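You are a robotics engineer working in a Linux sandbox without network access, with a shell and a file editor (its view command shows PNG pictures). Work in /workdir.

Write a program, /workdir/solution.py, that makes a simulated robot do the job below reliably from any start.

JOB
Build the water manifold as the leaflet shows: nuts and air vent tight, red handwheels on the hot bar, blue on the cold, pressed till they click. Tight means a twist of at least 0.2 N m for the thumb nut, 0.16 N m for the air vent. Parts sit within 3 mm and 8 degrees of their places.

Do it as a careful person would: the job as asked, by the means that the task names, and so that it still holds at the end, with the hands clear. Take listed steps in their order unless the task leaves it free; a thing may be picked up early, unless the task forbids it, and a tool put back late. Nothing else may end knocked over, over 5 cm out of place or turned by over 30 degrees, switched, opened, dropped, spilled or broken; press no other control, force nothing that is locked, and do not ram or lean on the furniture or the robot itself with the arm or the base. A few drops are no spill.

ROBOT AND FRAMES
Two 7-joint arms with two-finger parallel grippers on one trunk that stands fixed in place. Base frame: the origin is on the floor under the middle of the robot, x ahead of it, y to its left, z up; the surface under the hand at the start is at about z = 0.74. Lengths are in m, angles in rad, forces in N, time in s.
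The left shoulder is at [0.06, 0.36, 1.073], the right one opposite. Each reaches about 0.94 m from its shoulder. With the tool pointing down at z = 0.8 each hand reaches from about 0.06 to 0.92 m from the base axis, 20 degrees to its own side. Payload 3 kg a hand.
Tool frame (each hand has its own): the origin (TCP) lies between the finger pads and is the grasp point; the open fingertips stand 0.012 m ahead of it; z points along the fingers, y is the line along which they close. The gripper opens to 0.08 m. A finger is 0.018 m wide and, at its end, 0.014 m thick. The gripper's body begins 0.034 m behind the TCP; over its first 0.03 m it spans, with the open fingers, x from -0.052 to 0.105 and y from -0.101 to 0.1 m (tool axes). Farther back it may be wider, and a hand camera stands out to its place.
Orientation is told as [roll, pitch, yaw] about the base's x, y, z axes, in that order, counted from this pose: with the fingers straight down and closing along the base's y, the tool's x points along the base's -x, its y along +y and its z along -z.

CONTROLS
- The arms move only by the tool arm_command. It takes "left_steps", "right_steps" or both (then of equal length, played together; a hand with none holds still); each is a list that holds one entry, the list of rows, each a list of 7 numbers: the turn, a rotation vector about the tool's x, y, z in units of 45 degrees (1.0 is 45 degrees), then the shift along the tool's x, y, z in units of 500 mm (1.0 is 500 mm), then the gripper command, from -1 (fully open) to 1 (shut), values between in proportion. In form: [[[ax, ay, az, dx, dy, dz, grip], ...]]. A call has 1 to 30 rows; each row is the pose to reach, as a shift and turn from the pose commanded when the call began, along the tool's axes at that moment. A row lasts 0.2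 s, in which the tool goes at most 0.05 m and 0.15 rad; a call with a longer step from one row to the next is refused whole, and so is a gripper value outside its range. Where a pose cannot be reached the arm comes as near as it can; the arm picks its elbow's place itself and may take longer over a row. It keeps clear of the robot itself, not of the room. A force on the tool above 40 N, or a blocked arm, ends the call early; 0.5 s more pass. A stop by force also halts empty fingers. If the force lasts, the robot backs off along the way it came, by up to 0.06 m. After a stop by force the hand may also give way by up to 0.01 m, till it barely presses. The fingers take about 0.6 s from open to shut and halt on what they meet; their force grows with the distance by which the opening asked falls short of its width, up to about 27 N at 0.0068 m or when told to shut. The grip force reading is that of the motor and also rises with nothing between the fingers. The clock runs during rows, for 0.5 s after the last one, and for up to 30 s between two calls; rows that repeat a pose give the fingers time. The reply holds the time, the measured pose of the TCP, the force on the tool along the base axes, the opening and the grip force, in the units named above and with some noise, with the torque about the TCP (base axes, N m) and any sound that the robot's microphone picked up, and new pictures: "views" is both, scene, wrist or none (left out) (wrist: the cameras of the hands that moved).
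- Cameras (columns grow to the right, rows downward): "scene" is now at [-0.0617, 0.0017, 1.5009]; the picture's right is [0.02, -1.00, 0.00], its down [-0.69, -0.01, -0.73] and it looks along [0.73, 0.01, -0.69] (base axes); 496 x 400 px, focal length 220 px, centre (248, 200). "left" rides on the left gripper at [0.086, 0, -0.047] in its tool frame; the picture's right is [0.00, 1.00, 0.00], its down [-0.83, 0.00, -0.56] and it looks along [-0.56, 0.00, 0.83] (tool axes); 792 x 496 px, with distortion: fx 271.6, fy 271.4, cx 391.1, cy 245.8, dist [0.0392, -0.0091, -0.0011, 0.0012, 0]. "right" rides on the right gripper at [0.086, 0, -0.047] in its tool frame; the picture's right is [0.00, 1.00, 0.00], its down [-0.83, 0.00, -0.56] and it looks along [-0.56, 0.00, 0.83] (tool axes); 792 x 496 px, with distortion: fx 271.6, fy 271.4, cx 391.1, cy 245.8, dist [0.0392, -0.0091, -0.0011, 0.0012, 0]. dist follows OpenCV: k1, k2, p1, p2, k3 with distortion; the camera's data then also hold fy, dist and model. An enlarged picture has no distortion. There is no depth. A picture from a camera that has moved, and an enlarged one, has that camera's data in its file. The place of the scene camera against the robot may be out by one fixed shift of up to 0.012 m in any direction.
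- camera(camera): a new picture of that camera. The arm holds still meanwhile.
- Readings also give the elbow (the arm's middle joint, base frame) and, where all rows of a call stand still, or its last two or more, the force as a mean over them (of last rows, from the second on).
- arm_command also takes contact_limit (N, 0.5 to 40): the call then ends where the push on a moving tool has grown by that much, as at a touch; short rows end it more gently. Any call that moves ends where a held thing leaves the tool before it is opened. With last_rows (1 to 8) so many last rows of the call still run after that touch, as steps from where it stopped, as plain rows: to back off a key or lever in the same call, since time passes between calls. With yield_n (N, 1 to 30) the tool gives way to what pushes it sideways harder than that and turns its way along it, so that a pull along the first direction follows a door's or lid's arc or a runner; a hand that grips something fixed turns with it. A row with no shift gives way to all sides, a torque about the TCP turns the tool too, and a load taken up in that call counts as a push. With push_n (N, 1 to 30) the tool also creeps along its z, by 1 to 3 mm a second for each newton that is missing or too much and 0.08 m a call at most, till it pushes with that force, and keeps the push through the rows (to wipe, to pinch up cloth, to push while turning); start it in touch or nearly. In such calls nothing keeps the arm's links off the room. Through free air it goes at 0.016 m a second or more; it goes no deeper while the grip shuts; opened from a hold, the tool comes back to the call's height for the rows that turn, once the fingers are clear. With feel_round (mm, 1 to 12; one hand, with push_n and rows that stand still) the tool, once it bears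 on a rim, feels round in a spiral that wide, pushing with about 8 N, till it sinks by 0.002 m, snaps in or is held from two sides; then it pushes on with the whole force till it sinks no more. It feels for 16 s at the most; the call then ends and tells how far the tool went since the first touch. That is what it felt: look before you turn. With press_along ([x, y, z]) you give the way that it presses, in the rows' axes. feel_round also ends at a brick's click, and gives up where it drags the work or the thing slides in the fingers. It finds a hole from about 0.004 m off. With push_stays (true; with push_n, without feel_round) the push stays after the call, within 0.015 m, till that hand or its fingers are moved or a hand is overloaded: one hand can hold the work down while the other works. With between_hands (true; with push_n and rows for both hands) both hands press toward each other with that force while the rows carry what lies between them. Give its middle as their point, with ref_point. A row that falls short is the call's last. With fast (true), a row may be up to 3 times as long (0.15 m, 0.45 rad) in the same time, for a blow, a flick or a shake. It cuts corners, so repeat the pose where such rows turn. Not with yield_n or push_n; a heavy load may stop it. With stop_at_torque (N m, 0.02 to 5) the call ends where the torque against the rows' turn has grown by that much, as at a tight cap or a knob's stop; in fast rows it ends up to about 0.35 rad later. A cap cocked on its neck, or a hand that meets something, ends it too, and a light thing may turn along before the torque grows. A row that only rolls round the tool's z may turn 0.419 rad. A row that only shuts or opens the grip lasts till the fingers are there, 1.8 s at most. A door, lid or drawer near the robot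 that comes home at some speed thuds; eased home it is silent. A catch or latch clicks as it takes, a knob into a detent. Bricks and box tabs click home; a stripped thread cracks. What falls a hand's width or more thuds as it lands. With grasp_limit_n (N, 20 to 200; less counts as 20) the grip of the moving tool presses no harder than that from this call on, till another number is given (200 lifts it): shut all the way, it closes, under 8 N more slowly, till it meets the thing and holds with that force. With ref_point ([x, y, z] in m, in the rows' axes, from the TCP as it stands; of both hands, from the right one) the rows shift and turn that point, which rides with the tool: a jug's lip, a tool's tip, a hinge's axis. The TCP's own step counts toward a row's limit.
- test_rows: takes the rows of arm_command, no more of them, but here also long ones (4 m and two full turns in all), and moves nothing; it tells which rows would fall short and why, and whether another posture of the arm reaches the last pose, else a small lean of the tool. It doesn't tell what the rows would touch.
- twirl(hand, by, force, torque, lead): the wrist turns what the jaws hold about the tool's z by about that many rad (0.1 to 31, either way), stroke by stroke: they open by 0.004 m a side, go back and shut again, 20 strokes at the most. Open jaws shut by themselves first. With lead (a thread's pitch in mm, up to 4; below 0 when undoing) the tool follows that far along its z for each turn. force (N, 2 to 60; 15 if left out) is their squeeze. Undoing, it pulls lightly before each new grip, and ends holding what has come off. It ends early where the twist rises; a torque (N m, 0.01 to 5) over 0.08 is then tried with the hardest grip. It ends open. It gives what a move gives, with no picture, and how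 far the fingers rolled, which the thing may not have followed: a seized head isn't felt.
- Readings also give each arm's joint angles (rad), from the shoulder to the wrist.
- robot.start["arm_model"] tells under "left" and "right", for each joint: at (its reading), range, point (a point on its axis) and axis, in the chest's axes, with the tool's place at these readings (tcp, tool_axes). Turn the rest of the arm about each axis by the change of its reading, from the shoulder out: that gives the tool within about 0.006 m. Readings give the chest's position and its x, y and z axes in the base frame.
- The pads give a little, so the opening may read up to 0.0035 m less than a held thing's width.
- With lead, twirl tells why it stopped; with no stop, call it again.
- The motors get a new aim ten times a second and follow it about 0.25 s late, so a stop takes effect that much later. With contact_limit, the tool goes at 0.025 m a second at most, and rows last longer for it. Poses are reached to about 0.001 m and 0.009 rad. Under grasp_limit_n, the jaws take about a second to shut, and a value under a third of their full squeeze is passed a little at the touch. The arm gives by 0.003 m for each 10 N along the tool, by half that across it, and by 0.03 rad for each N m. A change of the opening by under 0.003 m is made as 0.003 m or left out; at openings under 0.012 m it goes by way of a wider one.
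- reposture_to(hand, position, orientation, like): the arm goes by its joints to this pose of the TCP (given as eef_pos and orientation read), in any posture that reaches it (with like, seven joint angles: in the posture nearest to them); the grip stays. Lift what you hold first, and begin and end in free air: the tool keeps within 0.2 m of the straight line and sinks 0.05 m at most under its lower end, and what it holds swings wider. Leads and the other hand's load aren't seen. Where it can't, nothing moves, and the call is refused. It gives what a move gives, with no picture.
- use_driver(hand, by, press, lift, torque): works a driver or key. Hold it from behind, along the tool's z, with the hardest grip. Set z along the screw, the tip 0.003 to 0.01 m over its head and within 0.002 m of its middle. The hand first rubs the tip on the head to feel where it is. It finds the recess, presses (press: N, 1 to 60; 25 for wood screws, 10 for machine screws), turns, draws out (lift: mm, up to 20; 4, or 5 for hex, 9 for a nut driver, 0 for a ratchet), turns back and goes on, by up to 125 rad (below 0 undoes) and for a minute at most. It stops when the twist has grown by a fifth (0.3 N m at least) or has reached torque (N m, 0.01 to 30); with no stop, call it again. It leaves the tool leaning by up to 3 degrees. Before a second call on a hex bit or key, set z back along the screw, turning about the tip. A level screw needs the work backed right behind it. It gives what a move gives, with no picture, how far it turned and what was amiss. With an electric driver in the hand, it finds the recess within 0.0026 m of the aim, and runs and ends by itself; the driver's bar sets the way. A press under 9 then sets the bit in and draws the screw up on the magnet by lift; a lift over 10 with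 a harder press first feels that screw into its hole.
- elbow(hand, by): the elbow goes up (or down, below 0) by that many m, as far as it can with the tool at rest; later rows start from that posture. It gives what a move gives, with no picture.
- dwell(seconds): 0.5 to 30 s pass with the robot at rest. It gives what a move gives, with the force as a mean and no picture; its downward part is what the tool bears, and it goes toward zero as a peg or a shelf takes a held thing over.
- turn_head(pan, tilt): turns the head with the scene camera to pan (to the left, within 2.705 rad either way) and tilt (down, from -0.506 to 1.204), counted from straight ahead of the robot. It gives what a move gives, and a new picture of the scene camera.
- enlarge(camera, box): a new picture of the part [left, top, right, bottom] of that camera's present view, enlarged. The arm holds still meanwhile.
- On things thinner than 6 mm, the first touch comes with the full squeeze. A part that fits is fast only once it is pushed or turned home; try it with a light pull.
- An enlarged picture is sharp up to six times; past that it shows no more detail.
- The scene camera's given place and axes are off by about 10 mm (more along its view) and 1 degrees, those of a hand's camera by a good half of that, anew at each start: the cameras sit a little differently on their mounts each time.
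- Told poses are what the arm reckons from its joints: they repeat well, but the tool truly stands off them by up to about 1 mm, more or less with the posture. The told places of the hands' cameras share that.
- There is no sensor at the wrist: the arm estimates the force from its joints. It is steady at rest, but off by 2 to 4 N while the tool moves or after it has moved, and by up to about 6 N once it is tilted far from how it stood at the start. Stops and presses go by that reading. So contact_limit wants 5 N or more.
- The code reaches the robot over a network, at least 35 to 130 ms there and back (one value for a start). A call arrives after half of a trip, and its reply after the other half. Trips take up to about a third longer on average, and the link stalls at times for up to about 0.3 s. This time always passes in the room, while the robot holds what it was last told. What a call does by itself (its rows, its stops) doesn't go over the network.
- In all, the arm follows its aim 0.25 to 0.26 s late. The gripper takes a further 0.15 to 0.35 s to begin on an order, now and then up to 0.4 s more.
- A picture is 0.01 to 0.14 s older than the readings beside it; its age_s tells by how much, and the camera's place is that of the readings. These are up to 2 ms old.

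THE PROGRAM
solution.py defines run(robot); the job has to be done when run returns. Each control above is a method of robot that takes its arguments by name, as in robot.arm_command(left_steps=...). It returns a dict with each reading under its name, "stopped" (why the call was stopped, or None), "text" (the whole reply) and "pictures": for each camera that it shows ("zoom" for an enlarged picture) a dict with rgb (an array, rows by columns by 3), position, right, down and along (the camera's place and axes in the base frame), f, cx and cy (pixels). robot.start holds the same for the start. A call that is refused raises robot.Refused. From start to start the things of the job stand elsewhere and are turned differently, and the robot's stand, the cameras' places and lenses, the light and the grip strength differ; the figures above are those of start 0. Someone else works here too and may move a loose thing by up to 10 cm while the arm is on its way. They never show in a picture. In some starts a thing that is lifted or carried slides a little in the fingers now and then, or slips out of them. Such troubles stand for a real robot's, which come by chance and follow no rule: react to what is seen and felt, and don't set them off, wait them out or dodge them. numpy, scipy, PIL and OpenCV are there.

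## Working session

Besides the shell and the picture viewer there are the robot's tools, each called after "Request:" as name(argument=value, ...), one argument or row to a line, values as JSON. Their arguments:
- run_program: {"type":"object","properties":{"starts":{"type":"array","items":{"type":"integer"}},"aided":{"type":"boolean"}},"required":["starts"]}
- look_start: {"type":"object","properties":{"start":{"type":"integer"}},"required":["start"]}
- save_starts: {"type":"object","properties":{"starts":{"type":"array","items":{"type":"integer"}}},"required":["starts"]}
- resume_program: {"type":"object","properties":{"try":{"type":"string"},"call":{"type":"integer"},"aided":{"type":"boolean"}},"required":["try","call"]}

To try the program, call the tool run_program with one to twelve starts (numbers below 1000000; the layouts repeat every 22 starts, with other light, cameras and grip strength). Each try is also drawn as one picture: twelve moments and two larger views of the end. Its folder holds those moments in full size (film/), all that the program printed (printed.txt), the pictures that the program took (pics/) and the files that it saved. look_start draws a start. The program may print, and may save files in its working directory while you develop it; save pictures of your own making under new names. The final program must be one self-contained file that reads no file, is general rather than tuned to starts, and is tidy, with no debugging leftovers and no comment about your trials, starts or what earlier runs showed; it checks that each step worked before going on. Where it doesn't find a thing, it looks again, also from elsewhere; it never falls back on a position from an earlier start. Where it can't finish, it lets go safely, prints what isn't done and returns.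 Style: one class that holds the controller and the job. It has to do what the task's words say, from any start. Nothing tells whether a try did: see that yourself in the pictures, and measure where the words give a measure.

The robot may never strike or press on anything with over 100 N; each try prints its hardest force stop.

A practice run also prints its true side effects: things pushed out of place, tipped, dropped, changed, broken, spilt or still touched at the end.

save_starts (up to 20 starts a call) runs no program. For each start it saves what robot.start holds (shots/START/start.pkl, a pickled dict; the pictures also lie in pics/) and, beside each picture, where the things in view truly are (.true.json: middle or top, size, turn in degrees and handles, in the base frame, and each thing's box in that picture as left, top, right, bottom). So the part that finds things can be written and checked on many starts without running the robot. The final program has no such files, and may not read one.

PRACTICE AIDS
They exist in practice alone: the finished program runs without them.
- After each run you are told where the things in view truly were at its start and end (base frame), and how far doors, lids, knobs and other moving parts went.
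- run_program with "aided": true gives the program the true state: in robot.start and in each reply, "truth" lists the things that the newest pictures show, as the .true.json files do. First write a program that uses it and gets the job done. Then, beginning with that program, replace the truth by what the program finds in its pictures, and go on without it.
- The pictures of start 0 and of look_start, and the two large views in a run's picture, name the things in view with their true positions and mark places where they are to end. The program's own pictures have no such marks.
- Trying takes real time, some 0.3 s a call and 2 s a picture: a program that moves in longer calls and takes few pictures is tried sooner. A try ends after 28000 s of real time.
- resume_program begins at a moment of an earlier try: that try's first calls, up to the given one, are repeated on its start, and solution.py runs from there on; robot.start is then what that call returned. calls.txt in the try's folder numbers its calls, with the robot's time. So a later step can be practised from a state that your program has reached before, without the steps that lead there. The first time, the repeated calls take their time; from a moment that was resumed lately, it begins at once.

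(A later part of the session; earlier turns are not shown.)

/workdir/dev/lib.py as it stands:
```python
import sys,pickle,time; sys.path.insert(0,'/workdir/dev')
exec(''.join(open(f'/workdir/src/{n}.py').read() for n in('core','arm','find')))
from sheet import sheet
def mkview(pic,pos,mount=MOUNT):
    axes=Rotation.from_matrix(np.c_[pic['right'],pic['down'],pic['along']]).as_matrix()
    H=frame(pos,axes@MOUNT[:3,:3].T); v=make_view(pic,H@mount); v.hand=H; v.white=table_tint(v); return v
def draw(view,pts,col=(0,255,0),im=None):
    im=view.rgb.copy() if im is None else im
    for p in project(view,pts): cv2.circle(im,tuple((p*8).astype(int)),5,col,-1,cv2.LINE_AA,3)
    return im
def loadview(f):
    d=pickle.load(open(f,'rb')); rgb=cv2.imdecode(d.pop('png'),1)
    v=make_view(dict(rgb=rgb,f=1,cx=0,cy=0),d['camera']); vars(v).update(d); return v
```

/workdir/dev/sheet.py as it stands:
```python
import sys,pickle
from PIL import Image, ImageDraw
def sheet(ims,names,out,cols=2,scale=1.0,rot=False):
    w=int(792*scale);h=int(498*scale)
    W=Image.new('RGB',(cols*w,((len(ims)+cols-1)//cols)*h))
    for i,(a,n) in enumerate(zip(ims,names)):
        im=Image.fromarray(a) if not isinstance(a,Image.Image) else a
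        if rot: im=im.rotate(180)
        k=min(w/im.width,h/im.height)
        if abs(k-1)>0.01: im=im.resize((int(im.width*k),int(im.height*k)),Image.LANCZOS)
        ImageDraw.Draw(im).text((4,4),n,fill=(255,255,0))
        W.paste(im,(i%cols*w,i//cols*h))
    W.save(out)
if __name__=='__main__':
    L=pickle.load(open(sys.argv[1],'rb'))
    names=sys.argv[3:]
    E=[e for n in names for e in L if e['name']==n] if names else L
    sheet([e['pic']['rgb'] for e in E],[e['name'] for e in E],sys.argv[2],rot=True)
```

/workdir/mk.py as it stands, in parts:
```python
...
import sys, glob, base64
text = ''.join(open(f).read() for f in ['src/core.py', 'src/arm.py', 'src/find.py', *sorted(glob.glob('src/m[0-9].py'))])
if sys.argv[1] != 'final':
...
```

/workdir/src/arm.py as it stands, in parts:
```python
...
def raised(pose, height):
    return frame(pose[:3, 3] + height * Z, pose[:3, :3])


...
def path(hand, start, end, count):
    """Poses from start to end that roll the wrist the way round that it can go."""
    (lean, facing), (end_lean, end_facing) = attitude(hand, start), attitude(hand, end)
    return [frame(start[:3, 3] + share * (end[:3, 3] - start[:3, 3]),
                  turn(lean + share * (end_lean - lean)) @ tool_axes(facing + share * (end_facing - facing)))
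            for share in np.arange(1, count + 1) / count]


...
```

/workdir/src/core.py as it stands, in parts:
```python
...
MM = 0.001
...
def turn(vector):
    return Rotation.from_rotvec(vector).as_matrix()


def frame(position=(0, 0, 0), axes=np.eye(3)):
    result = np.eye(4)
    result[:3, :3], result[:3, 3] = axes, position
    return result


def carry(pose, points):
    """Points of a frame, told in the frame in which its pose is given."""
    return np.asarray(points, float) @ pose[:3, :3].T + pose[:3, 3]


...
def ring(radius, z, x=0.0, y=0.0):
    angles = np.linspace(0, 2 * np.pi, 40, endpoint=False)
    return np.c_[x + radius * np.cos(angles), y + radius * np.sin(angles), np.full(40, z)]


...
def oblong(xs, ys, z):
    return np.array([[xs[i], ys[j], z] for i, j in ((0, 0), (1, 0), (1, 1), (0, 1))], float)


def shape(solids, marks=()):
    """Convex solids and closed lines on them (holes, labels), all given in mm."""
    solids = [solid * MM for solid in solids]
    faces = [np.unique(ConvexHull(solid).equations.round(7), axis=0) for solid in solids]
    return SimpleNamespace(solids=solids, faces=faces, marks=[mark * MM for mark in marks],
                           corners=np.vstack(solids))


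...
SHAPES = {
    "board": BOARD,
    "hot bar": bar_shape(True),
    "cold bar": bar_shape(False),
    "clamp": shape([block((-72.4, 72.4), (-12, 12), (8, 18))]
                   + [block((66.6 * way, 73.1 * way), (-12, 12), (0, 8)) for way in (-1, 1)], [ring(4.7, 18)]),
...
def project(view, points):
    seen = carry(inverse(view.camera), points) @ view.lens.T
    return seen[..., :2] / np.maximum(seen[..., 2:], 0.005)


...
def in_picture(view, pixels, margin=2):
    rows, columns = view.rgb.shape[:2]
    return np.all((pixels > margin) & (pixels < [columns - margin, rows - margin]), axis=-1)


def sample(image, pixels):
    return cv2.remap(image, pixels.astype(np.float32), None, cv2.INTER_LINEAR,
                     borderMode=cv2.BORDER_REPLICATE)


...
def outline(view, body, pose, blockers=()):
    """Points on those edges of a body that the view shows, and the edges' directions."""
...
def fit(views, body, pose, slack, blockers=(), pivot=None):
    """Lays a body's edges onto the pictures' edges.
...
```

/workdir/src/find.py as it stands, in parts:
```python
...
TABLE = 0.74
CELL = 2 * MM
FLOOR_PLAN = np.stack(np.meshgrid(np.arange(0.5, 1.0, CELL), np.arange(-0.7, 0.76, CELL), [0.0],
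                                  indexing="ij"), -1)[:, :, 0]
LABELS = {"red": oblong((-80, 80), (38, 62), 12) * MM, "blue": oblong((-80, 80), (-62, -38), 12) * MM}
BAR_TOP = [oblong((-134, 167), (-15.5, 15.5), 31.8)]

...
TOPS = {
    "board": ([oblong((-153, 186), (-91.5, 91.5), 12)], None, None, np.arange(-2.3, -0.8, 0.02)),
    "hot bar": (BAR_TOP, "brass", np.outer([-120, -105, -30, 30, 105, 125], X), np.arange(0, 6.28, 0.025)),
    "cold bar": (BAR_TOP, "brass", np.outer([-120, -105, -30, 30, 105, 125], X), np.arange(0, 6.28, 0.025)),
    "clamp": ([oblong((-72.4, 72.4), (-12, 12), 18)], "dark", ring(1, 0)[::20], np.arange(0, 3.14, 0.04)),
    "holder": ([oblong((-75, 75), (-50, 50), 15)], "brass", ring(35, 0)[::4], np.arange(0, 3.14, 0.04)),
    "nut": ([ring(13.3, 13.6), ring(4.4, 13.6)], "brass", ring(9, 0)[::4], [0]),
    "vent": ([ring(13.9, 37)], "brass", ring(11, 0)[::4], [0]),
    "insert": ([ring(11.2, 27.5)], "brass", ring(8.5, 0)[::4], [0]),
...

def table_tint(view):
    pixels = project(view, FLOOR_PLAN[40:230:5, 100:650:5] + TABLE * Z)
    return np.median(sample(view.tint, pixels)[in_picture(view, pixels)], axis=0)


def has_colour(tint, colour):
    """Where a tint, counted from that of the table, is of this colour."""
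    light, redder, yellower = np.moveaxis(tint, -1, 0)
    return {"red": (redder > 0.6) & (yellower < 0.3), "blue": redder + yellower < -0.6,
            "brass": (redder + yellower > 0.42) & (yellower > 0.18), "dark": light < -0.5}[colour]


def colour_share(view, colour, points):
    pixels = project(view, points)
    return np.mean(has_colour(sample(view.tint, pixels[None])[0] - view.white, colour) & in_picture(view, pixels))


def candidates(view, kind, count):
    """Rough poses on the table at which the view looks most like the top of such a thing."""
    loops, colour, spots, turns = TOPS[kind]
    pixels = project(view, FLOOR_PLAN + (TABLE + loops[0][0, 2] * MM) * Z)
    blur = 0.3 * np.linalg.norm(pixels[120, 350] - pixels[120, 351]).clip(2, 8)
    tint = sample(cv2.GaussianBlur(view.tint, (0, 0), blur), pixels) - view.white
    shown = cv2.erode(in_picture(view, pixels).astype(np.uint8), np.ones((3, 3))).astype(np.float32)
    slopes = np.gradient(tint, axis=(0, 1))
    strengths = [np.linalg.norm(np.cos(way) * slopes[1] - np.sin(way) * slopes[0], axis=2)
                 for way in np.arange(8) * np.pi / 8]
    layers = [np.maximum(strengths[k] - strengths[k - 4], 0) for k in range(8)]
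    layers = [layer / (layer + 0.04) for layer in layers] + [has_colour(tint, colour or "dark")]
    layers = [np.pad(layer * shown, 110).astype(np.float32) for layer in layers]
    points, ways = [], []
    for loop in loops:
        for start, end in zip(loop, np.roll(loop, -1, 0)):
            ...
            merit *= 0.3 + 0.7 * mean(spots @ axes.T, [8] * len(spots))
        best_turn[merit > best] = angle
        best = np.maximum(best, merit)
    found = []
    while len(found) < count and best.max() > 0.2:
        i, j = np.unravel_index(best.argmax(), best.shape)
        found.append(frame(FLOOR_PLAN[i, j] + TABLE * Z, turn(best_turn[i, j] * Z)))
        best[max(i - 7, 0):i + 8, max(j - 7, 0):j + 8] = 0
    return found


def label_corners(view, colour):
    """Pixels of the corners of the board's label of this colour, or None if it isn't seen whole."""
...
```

View /workdir/v/a.png

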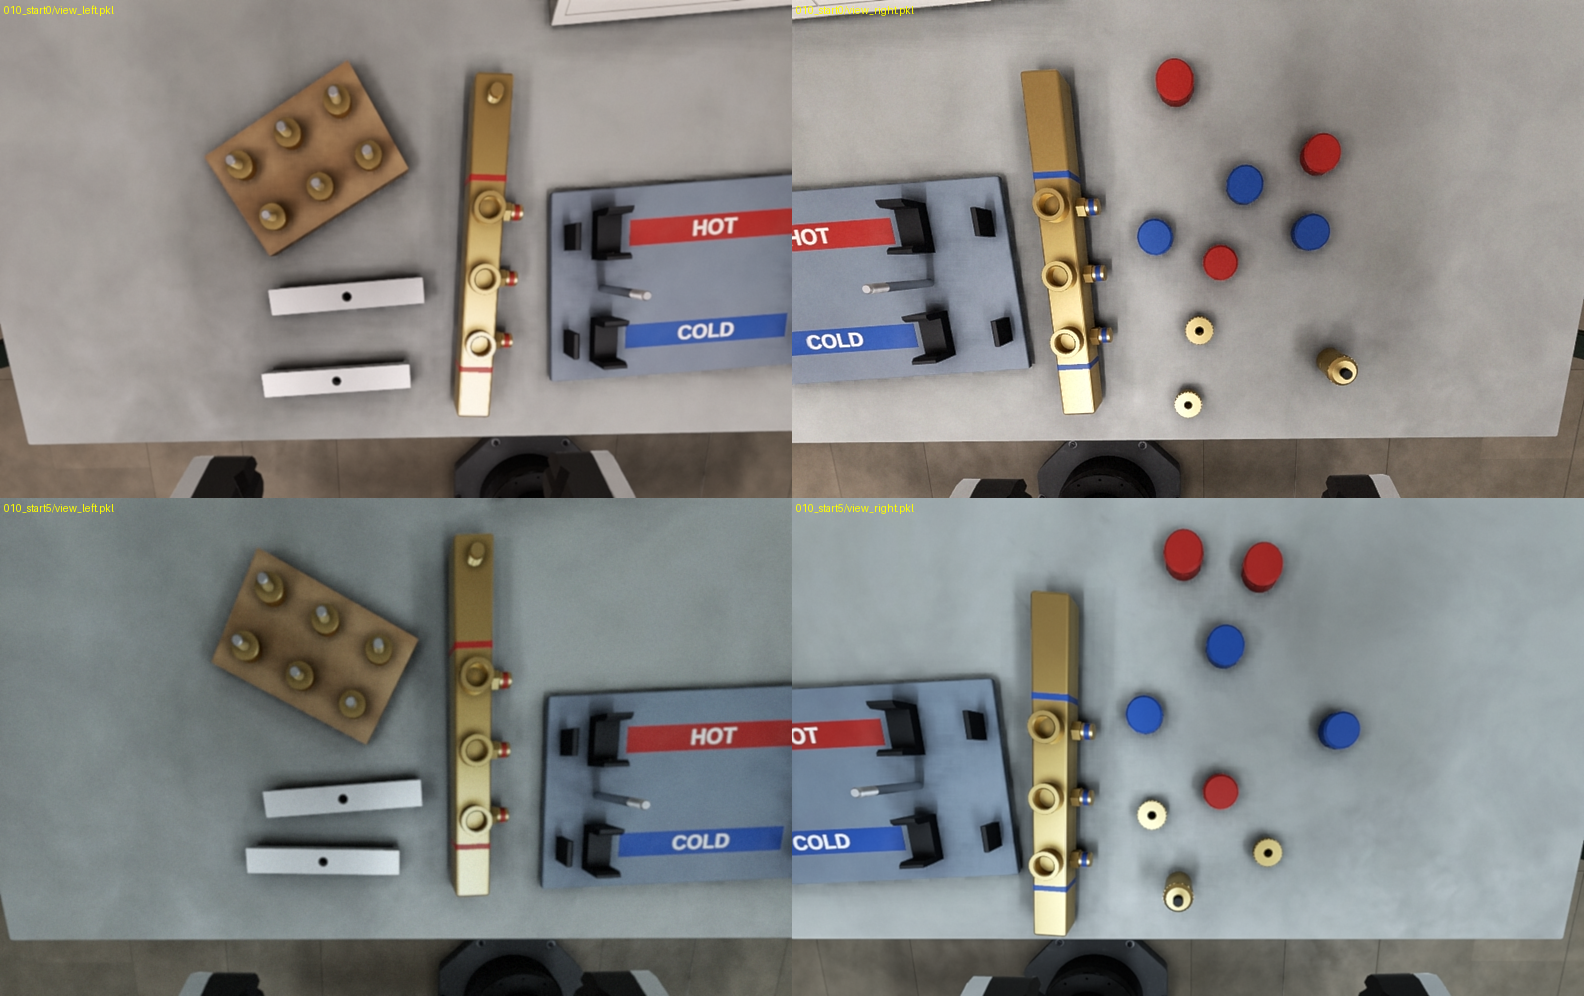

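```bash
cd /workdir && python3 - <<'E'
import re
s=open('src/find.py').read()
s=s.replace('''"brass": (redder + yellower > 0.42) & (yellower > 0.18), "dark": light < -0.5}[colour]''','''"brass": (redder + yellower > 0.42) & (yellower > 0.18) | (light > 0.15) & (yellower > 0.04),
            "steel": (np.abs(redder + yellower) < 0.2) & (light > -0.7), "dark": light < -0.7}[colour]''')
s=s.replace('''"clamp": ([oblong((-72.4, 72.4), (-12, 12), 18)], "dark", ring(1, 0)[::20], np.arange(0, 3.14, 0.04)),''','''"clamp": ([oblong((-72.4, 72.4), (-12, 12), 18), ring(4.7, 18)[::3]], "steel",
              np.outer([-60, -40, -20, 20, 40, 60], X), np.arange(0, 3.14, 0.04)),''')
open('src/find.py','w').write(s)
E
cat > dev/t_find.py <<'E'
from lib import *
ims=[]
for f in sys.argv[1:]:
    v=loadview(f); im=v.rgb.copy(); print(f[5:],end=' ')
    for kind,n in ({'hot bar':3,'clamp':3,'holder':2,'insert':8} if 'left' in f else {'cold bar':3,'nut':4,'vent':3,'red wheel':4,'blue wheel':4}).items():
        out=[]
        for c in candidates(v,kind,n):
            p,sup=fit([v],SHAPES[kind],raised(c,0.002*(kind=='insert')),[.002,.002,.0007,0,0,0.02*(len(TOPS[kind][3])>1)])
            out.append(int(100*sup)); draw(v,outline(v,SHAPES[kind],p)[0][::8],(0,255,0) if sup>.65 else (255,0,255),im)
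        print(kind,out,end=' ')
    print(); ims.append(im)
sheet(ims[:4],['']*4,'v/a.png')
E
OMP_NUM_THREADS=1 python3 dev/t_find.py runs/010_start{0,5,2,18}/view_{left,right}.pkl
```

```text
010_start0/view_left.pkl hot bar [29, 29, 28] clamp [91, 86, 74] holder [100, 63] insert [64, 65, 55, 87, 79, 38, 84, 84] 
010_start0/view_right.pkl cold bar [82, 44, 31] nut [91, 76, 77, 60] vent [39, 38, 41] red wheel [100, 100, 100, 47] blue wheel [100, 100, 100, 47] 
010_start5/view_left.pkl hot bar [74, 36, 31] clamp [90, 82, 71] holder [100, 51] insert [62, 62, 58, 29, 88, 75, 85, 86] 
010_start5/view_right.pkl cold bar [35, 76, 33] nut [86, 72, 74, 46] vent [52, 37, 54] red wheel [100, 100, 100, 43] blue wheel [100, 100, 100, 33] 
010_start2/view_left.pkl hot bar [41, 84, 41] clamp [96, 82, 43] holder [99, 67] insert [53, 60, 96, 56, 95, 34, 96, 90] 
010_start2/view_right.pkl cold bar [83, 39, 32] nut [89, 80, 62, 65] vent [94, 35, 34] red wheel [100, 100, 100, 24] blue wheel [100, 100, 100, 39] 
010_start18/view_left.pkl hot bar [76, 38, 32] clamp [93, 89, 74] holder [99, 73] insert [53, 53, 55, 81, 86, 92, 84, 89] 
010_start18/view_right.pkl cold bar [78, 32, 28] nut [79, 75, 54, 51] vent [28, 33, 36] red wheel [100, 100, 100, 30] blue wheel [100, 100, 100, 21] 
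```

View /workdir/v/a.png

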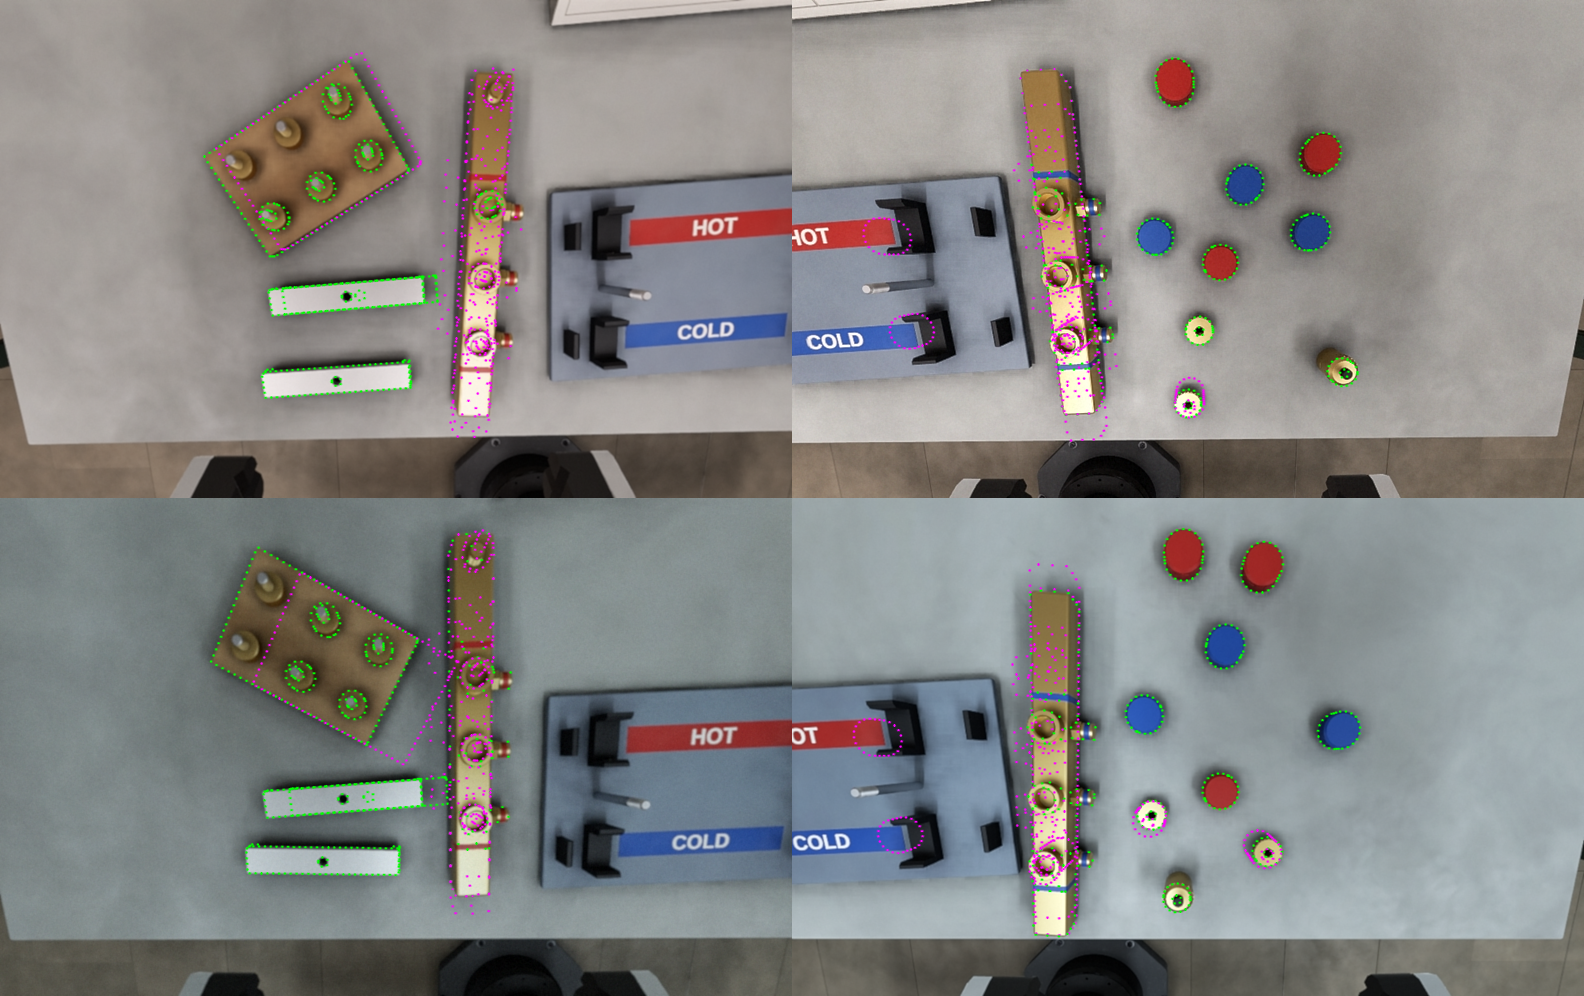

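```bash
cd /workdir && python3 - <<'E'
s=open('src/find.py').read()
s=s.replace('''    "vent": ([ring(13.9, 37)], "brass", ring(11, 0)[::4], [0]),''','''    "vent": ([ring(13.5, 40), ring(5.5, 40)[::2]], "dark", ring(1.5, 0)[::10], [0]),''')
s=s.replace('''def candidates(view, kind, count):
    """Rough poses on the table at which the view looks most like the top of such a thing."""''','''def covered(view, things):
    """The pixels that these things take up."""
    mask = np.zeros(view.rgb.shape[:2], np.uint8)
    for thing in things:
        for solid in SHAPES[thing.kind].solids:
            pixels = project(view, carry(thing.pose, solid)).clip(-9000, 9000)
            cv2.fillConvexPoly(mask, cv2.convexHull(np.rint(pixels).astype(np.int32)), 1)
    return mask


def candidates(view, kind, known, count=3):
    """Rough poses on the table, away from known things, that look most like the top of such a thing."""''')
s=s.replace('''    shown = cv2.erode(in_picture(view, pixels).astype(np.uint8), np.ones((3, 3))).astype(np.float32)
''','''    shown = in_picture(view, pixels) & (sample(covered(view, known), pixels) == 0)
    shown = cv2.erode(shown.astype(np.uint8), np.ones((3, 3))).astype(np.float32)
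''')
s=s.replace('np.arange(0, 6.28, 0.025)','np.arange(0, 3.14, 0.02)')
s=s.replace('''    return found


def label_corners''','''    if kind.endswith("bar"):
        found += [pose @ frame(33 * MM * X, turn(np.pi * Z)) for pose in found]
    return found


def settle(view, kind, pose, doubt=2 * MM, blockers=()):
    """The pose of an upright thing that stands about here, and how well the view bears it out."""
    length = np.ptp(SHAPES[kind].corners[:, 0])
    slack = [doubt, doubt, 0.3 * MM, 0, 0, 2 * doubt / length * (kind not in ROUND)]
    pose, support = fit([view], SHAPES[kind], pose, slack, blockers)
    if kind in PAINT:
        colour, spots = PAINT[kind]
        support *= colour_share(view, colour, carry(pose, spots * MM)) > 0.3
    return pose, support


def spot_things(view, wanted, known):
    """Finds up to the wanted number of each kind of thing, the large ones first."""
    found = []
    for kind, count in wanted.items():
        holders = [thing for thing in found + known if thing.kind == "holder"]
        slots = [holder.pose @ frame(slot) for holder in holders if kind == "insert" for slot in SLOTS]
        for pose, support in (settle(view, kind, slot) for slot in slots):
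            if support > 0.6 and count > 0:
                found.append(SimpleNamespace(kind=kind, pose=pose))
                count -= 1
        for _ in range(count):
            trials = [settle(view, kind, pose) for pose in candidates(view, kind, known + found)]
            pose, support = max(trials, key=lambda trial: trial[1], default=(None, 0))
            if support < 0.62:
                break
            found.append(SimpleNamespace(kind=kind, pose=pose))
    return found


def label_corners''')
s=s.replace('''

def table_tint''','''ROUND = ("nut", "vent", "insert", "red wheel", "blue wheel")
BANDS = np.array([(x, y, 31.9) for x in (-86, 86) for y in (-10, -5, 0, 5, 10)])
PAINT = {"hot bar": ("red", BANDS), "cold bar": ("blue", BANDS),
         "red wheel": ("red", ring(9, 17)), "blue wheel": ("blue", ring(9, 17))}
SLOTS = np.array([(x, y, 2) for x in (-50, 0, 50) for y in (-25, 25)]) * MM
STOCK = {"hot bar": 1, "cold bar": 1, "holder": 1, "clamp": 2, "red wheel": 3, "blue wheel": 3,
         "vent": 1, "nut": 2, "insert": 6}


def table_tint''',1)
s+='''

# ---------------------------------------------------------------- room to move

def cells(points):
    places = np.rint((points[:, :2] - FLOOR_PLAN[0, 0, :2]) / CELL).astype(np.int32)
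    return places.clip(0, np.array(FLOOR_PLAN.shape[:2], np.int32) - 1)


def relief(things):
    """The height of the highest thing over each cell of the table."""
    heights = np.full(FLOOR_PLAN.shape[:2], TABLE, np.float32)
    solids = [carry(thing.pose, solid) for thing in things for solid in SHAPES[thing.kind].solids]
    for solid in sorted(solids, key=lambda solid: solid[:, 2].max()):
        cv2.fillConvexPoly(heights, cv2.convexHull(cells(solid)[:, ::-1].copy()), float(solid[:, 2].max()))
    return cv2.dilate(heights, cv2.getStructuringElement(cv2.MORPH_CROSS, (3, 3)))


def headroom(heights, points):
    return np.min(points[:, 2] - heights[tuple(cells(points).T)])
'''
open('src/find.py','w').write(s)
E
cat > dev/t_find.py <<'E'
from lib import *
import os,glob
ims=[]
for f in sys.argv[1:]:
    v=loadview(f); im=v.rgb.copy(); print(f[5:],end=' '); t=time.time()
    st=pickle.load(open(sorted(glob.glob(os.path.dirname(f)+'/state*'))[0],'rb'))
    for th in spot_things(v,STOCK,[SimpleNamespace(kind='board',pose=st['board'])]):
        print(th.kind,int(100*settle(v,th.kind,th.pose)[1]),end=', '); draw(v,outline(v,SHAPES[th.kind],th.pose)[0][::8],(0,255,0),im)
    print(round(time.time()-t,1)); ims.append(im)
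sheet(ims[:4],['']*4,'v/a.png')
E
OMP_NUM_THREADS=1 python3 dev/t_find.py runs/010_start{0,5,2,18}/view_{left,right}.pkl
```

```text
010_start0/view_left.pkl hot bar 63, holder 99, clamp 91, clamp 86, insert 83, insert 84, insert 83, insert 86, insert 70, insert 81, 3.6
010_start0/view_right.pkl cold bar 82, red wheel 100, red wheel 100, red wheel 100, blue wheel 100, blue wheel 100, blue wheel 100, vent 94, nut 91, nut 78, 4.2
010_start5/view_left.pkl hot bar 73, holder 100, clamp 90, clamp 82, insert 75, insert 88, insert 86, insert 84, insert 80, insert 78, 3.6
010_start5/view_right.pkl cold bar 78, red wheel 100, red wheel 100, red wheel 100, blue wheel 100, blue wheel 100, blue wheel 100, vent 96, nut 86, nut 73, 4.0
010_start2/view_left.pkl hot bar 83, holder 98, clamp 96, clamp 81, insert 91, insert 95, insert 96, insert 97, insert 87, insert 90, 3.7
010_start2/view_right.pkl red wheel 100, red wheel 100, red wheel 100, blue wheel 100, blue wheel 100, blue wheel 100, vent 93, nut 89, nut 74, 4.3
010_start18/view_left.pkl hot bar 76, holder 99, clamp 94, clamp 89, insert 88, insert 86, insert 84, insert 92, insert 70, insert 80, 3.5
010_start18/view_right.pkl red wheel 100, red wheel 100, red wheel 100, blue wheel 100, blue wheel 100, blue wheel 100, vent 94, nut 72, nut 72, 4.3
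```

```bash
cd /workdir && cat > dev/t_x.py <<'E'
from lib import *
import os,glob
for f in sys.argv[1:]:
    v=loadview(f); kind='hot bar' if 'left' in f else 'cold bar'
    st=pickle.load(open(sorted(glob.glob(os.path.dirname(f)+'/state*'))[0],'rb'))
    R=[fit([v],SHAPES[kind],c,[.002,.002,.0003,0,0,.013]) for c in candidates(v,kind,[SimpleNamespace(kind='board',pose=st['board'])])]
    p=max(R,key=lambda r:r[1])[0]
    t=sample(v.tint,project(v,carry(p,BANDS*MM))[None])[0]-v.white
    print(f[5:],[int(100*r[1]) for r in R],t[[2,7]].round(2).tolist())
E
OMP_NUM_THREADS=1 python3 dev/t_x.py runs/010_start{0,5,2,18}/view_{left,right}.pkl
```

```text
010_start0/view_left.pkl [29, 25, 23, 64, 25, 27] [[0.009999999776482582, 0.46000000834465027, 0.05999999865889549], [-0.5, 1.0700000524520874, 0.07999999821186066]]
010_start0/view_right.pkl [82, 34, 32, 43, 49, 36] [[-0.07999999821186066, -0.1599999964237213, -0.4099999964237213], [-0.3799999952316284, -0.44999998807907104, -0.6200000047683716]]
010_start5/view_left.pkl [71, 26, 32, 33, 24, 30] [[-0.1899999976158142, 0.6100000143051147, 0.05999999865889549], [-0.6299999952316284, 1.1399999856948853, 0.07000000029802322]]
010_start5/view_right.pkl [33, 25, 63, 73, 28, 29] [[-0.0, -0.23999999463558197, -0.4300000071525574], [-0.2800000011920929, -0.47999998927116394, -0.6299999952316284]]
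010_start2/view_left.pkl [83, 36, 40, 38, 41, 36] [[-0.10999999940395355, 0.6100000143051147, -0.0], [-0.5400000214576721, 1.1299999952316284, 0.03999999910593033]]
010_start2/view_right.pkl [35, 48, 36, 52, 30, 52] [[0.3499999940395355, 0.07000000029802322, 0.25], [-0.15000000596046448, 0.20000000298023224, 0.46000000834465027]]
010_start18/view_left.pkl [76, 38, 32, 35, 34, 33] [[-0.3100000023841858, 0.7599999904632568, 0.05999999865889549], [-0.6299999952316284, 1.149999976158142, 0.10999999940395355]]
010_start18/view_right.pkl [46, 34, 38, 27, 46, 27] [[0.46000000834465027, -0.009999999776482582, 0.12999999523162842], [-0.3799999952316284, 0.23999999463558197, 0.5600000023841858]]
```

```bash
cd /workdir && python3 - <<'E'
s=open('src/find.py').read()
s=s.replace('''BAR_TOP = [oblong((-134, 167), (-15.5, 15.5), 31.8)]''','''BAR_TOP = [oblong((-89, 89), (-15.5, 15.5), 31.8)]
BANDS = np.array([(x, y, 31.9) for x in (-86, 86) for y in (-12, -6, 0, 6, 12)])''')
s=s.replace('''BANDS = np.array([(x, y, 31.9) for x in (-86, 86) for y in (-10, -5, 0, 5, 10)])\n''','')
s=s.replace('''"hot bar": (BAR_TOP, "brass", np.outer([-120, -105, -30, 30, 105, 125], X), np.arange(0, 3.14, 0.02))''','''"hot bar": (BAR_TOP, "reddish", BANDS, np.arange(0, 3.14, 0.025))''')
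s=s.replace('''"cold bar": (BAR_TOP, "brass", np.outer([-120, -105, -30, 30, 105, 125], X), np.arange(0, 3.14, 0.02))''','''"cold bar": (BAR_TOP, "bluish", BANDS, np.arange(0, 3.14, 0.025))''')
s=s.replace('''{"hot bar": ("red", BANDS), "cold bar": ("blue", BANDS),''','''{"hot bar": ("reddish", BANDS), "cold bar": ("bluish", BANDS),''')
s=s.replace('''redder + yellower < -0.6,
''','''redder + yellower < -0.6,
            "reddish": redder - yellower > 0.25, "bluish": redder + yellower < -0.25,
''')
s=s.replace("pose @ frame(33 * MM * X, turn(np.pi * Z))","pose @ frame(axes=turn(np.pi * Z))")
s=s.replace("> 0.3\n    return pose, support","> 0.6\n    return pose, support")
s=s.replace("if support < 0.62:","if support < 0.6:")
open('src/find.py','w').write(s)
E
sed -i 's/t\[\[2,7\]\].round(2).tolist()/np.round(t[[2,7]].astype(float),2).tolist()/' dev/t_x.py
OMP_NUM_THREADS=1 python3 dev/t_x.py runs/010_start{0,5,2,18}/view_{left,right}.pkl; OMP_NUM_THREADS=1 python3 dev/t_find.py runs/010_start{0,2}/view_{left,right}.pkl
```

```text
010_start0/view_left.pkl [48, 26, 23, 63, 27, 26] [[0.01, 0.46, 0.06], [-0.5, 1.07, 0.08]]
010_start0/view_right.pkl [82, 27, 31, 65, 26, 37] [[-0.08, -0.16, -0.41], [-0.38, -0.45, -0.62]]
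010_start5/view_left.pkl [72, 21, 13, 54, 22, 20] [[-0.19, 0.6, 0.06], [-0.63, 1.14, 0.07]]
010_start5/view_right.pkl [65, 18, 28, 73, 14, 26] [[-0.0, -0.24, -0.43], [-0.28, -0.48, -0.63]]
010_start2/view_left.pkl [83, 39, 17, 60, 37, 21] [[-0.11, 0.61, -0.0], [-0.54, 1.13, 0.04]]
010_start2/view_right.pkl [64, 19, 9, 82, 18, 9] [[-0.16, -0.28, -0.49], [-0.37, -0.52, -0.61]]
010_start18/view_left.pkl [75, 15, 18, 56, 23, 20] [[-0.31, 0.76, 0.06], [-0.63, 1.15, 0.11]]
010_start18/view_right.pkl [62, 14, 13, 76, 14, 11] [[-0.12, -0.2, -0.44], [-0.42, -0.49, -0.64]]
010_start0/view_left.pkl hot bar 63, holder 99, clamp 91, clamp 86, insert 83, insert 84, insert 83, insert 86, insert 70, insert 81, 2.7
010_start0/view_right.pkl cold bar 82, red wheel 100, red wheel 100, red wheel 100, blue wheel 100, blue wheel 100, blue wheel 100, vent 94, nut 91, nut 78, 3.1
010_start2/view_left.pkl hot bar 83, holder 98, clamp 96, clamp 81, insert 91, insert 95, insert 96, insert 97, insert 87, insert 90, 2.6
010_start2/view_right.pkl cold bar 81, red wheel 100, red wheel 100, red wheel 100, blue wheel 100, blue wheel 100, blue wheel 100, vent 93, nut 89, nut 66, 3.1
```

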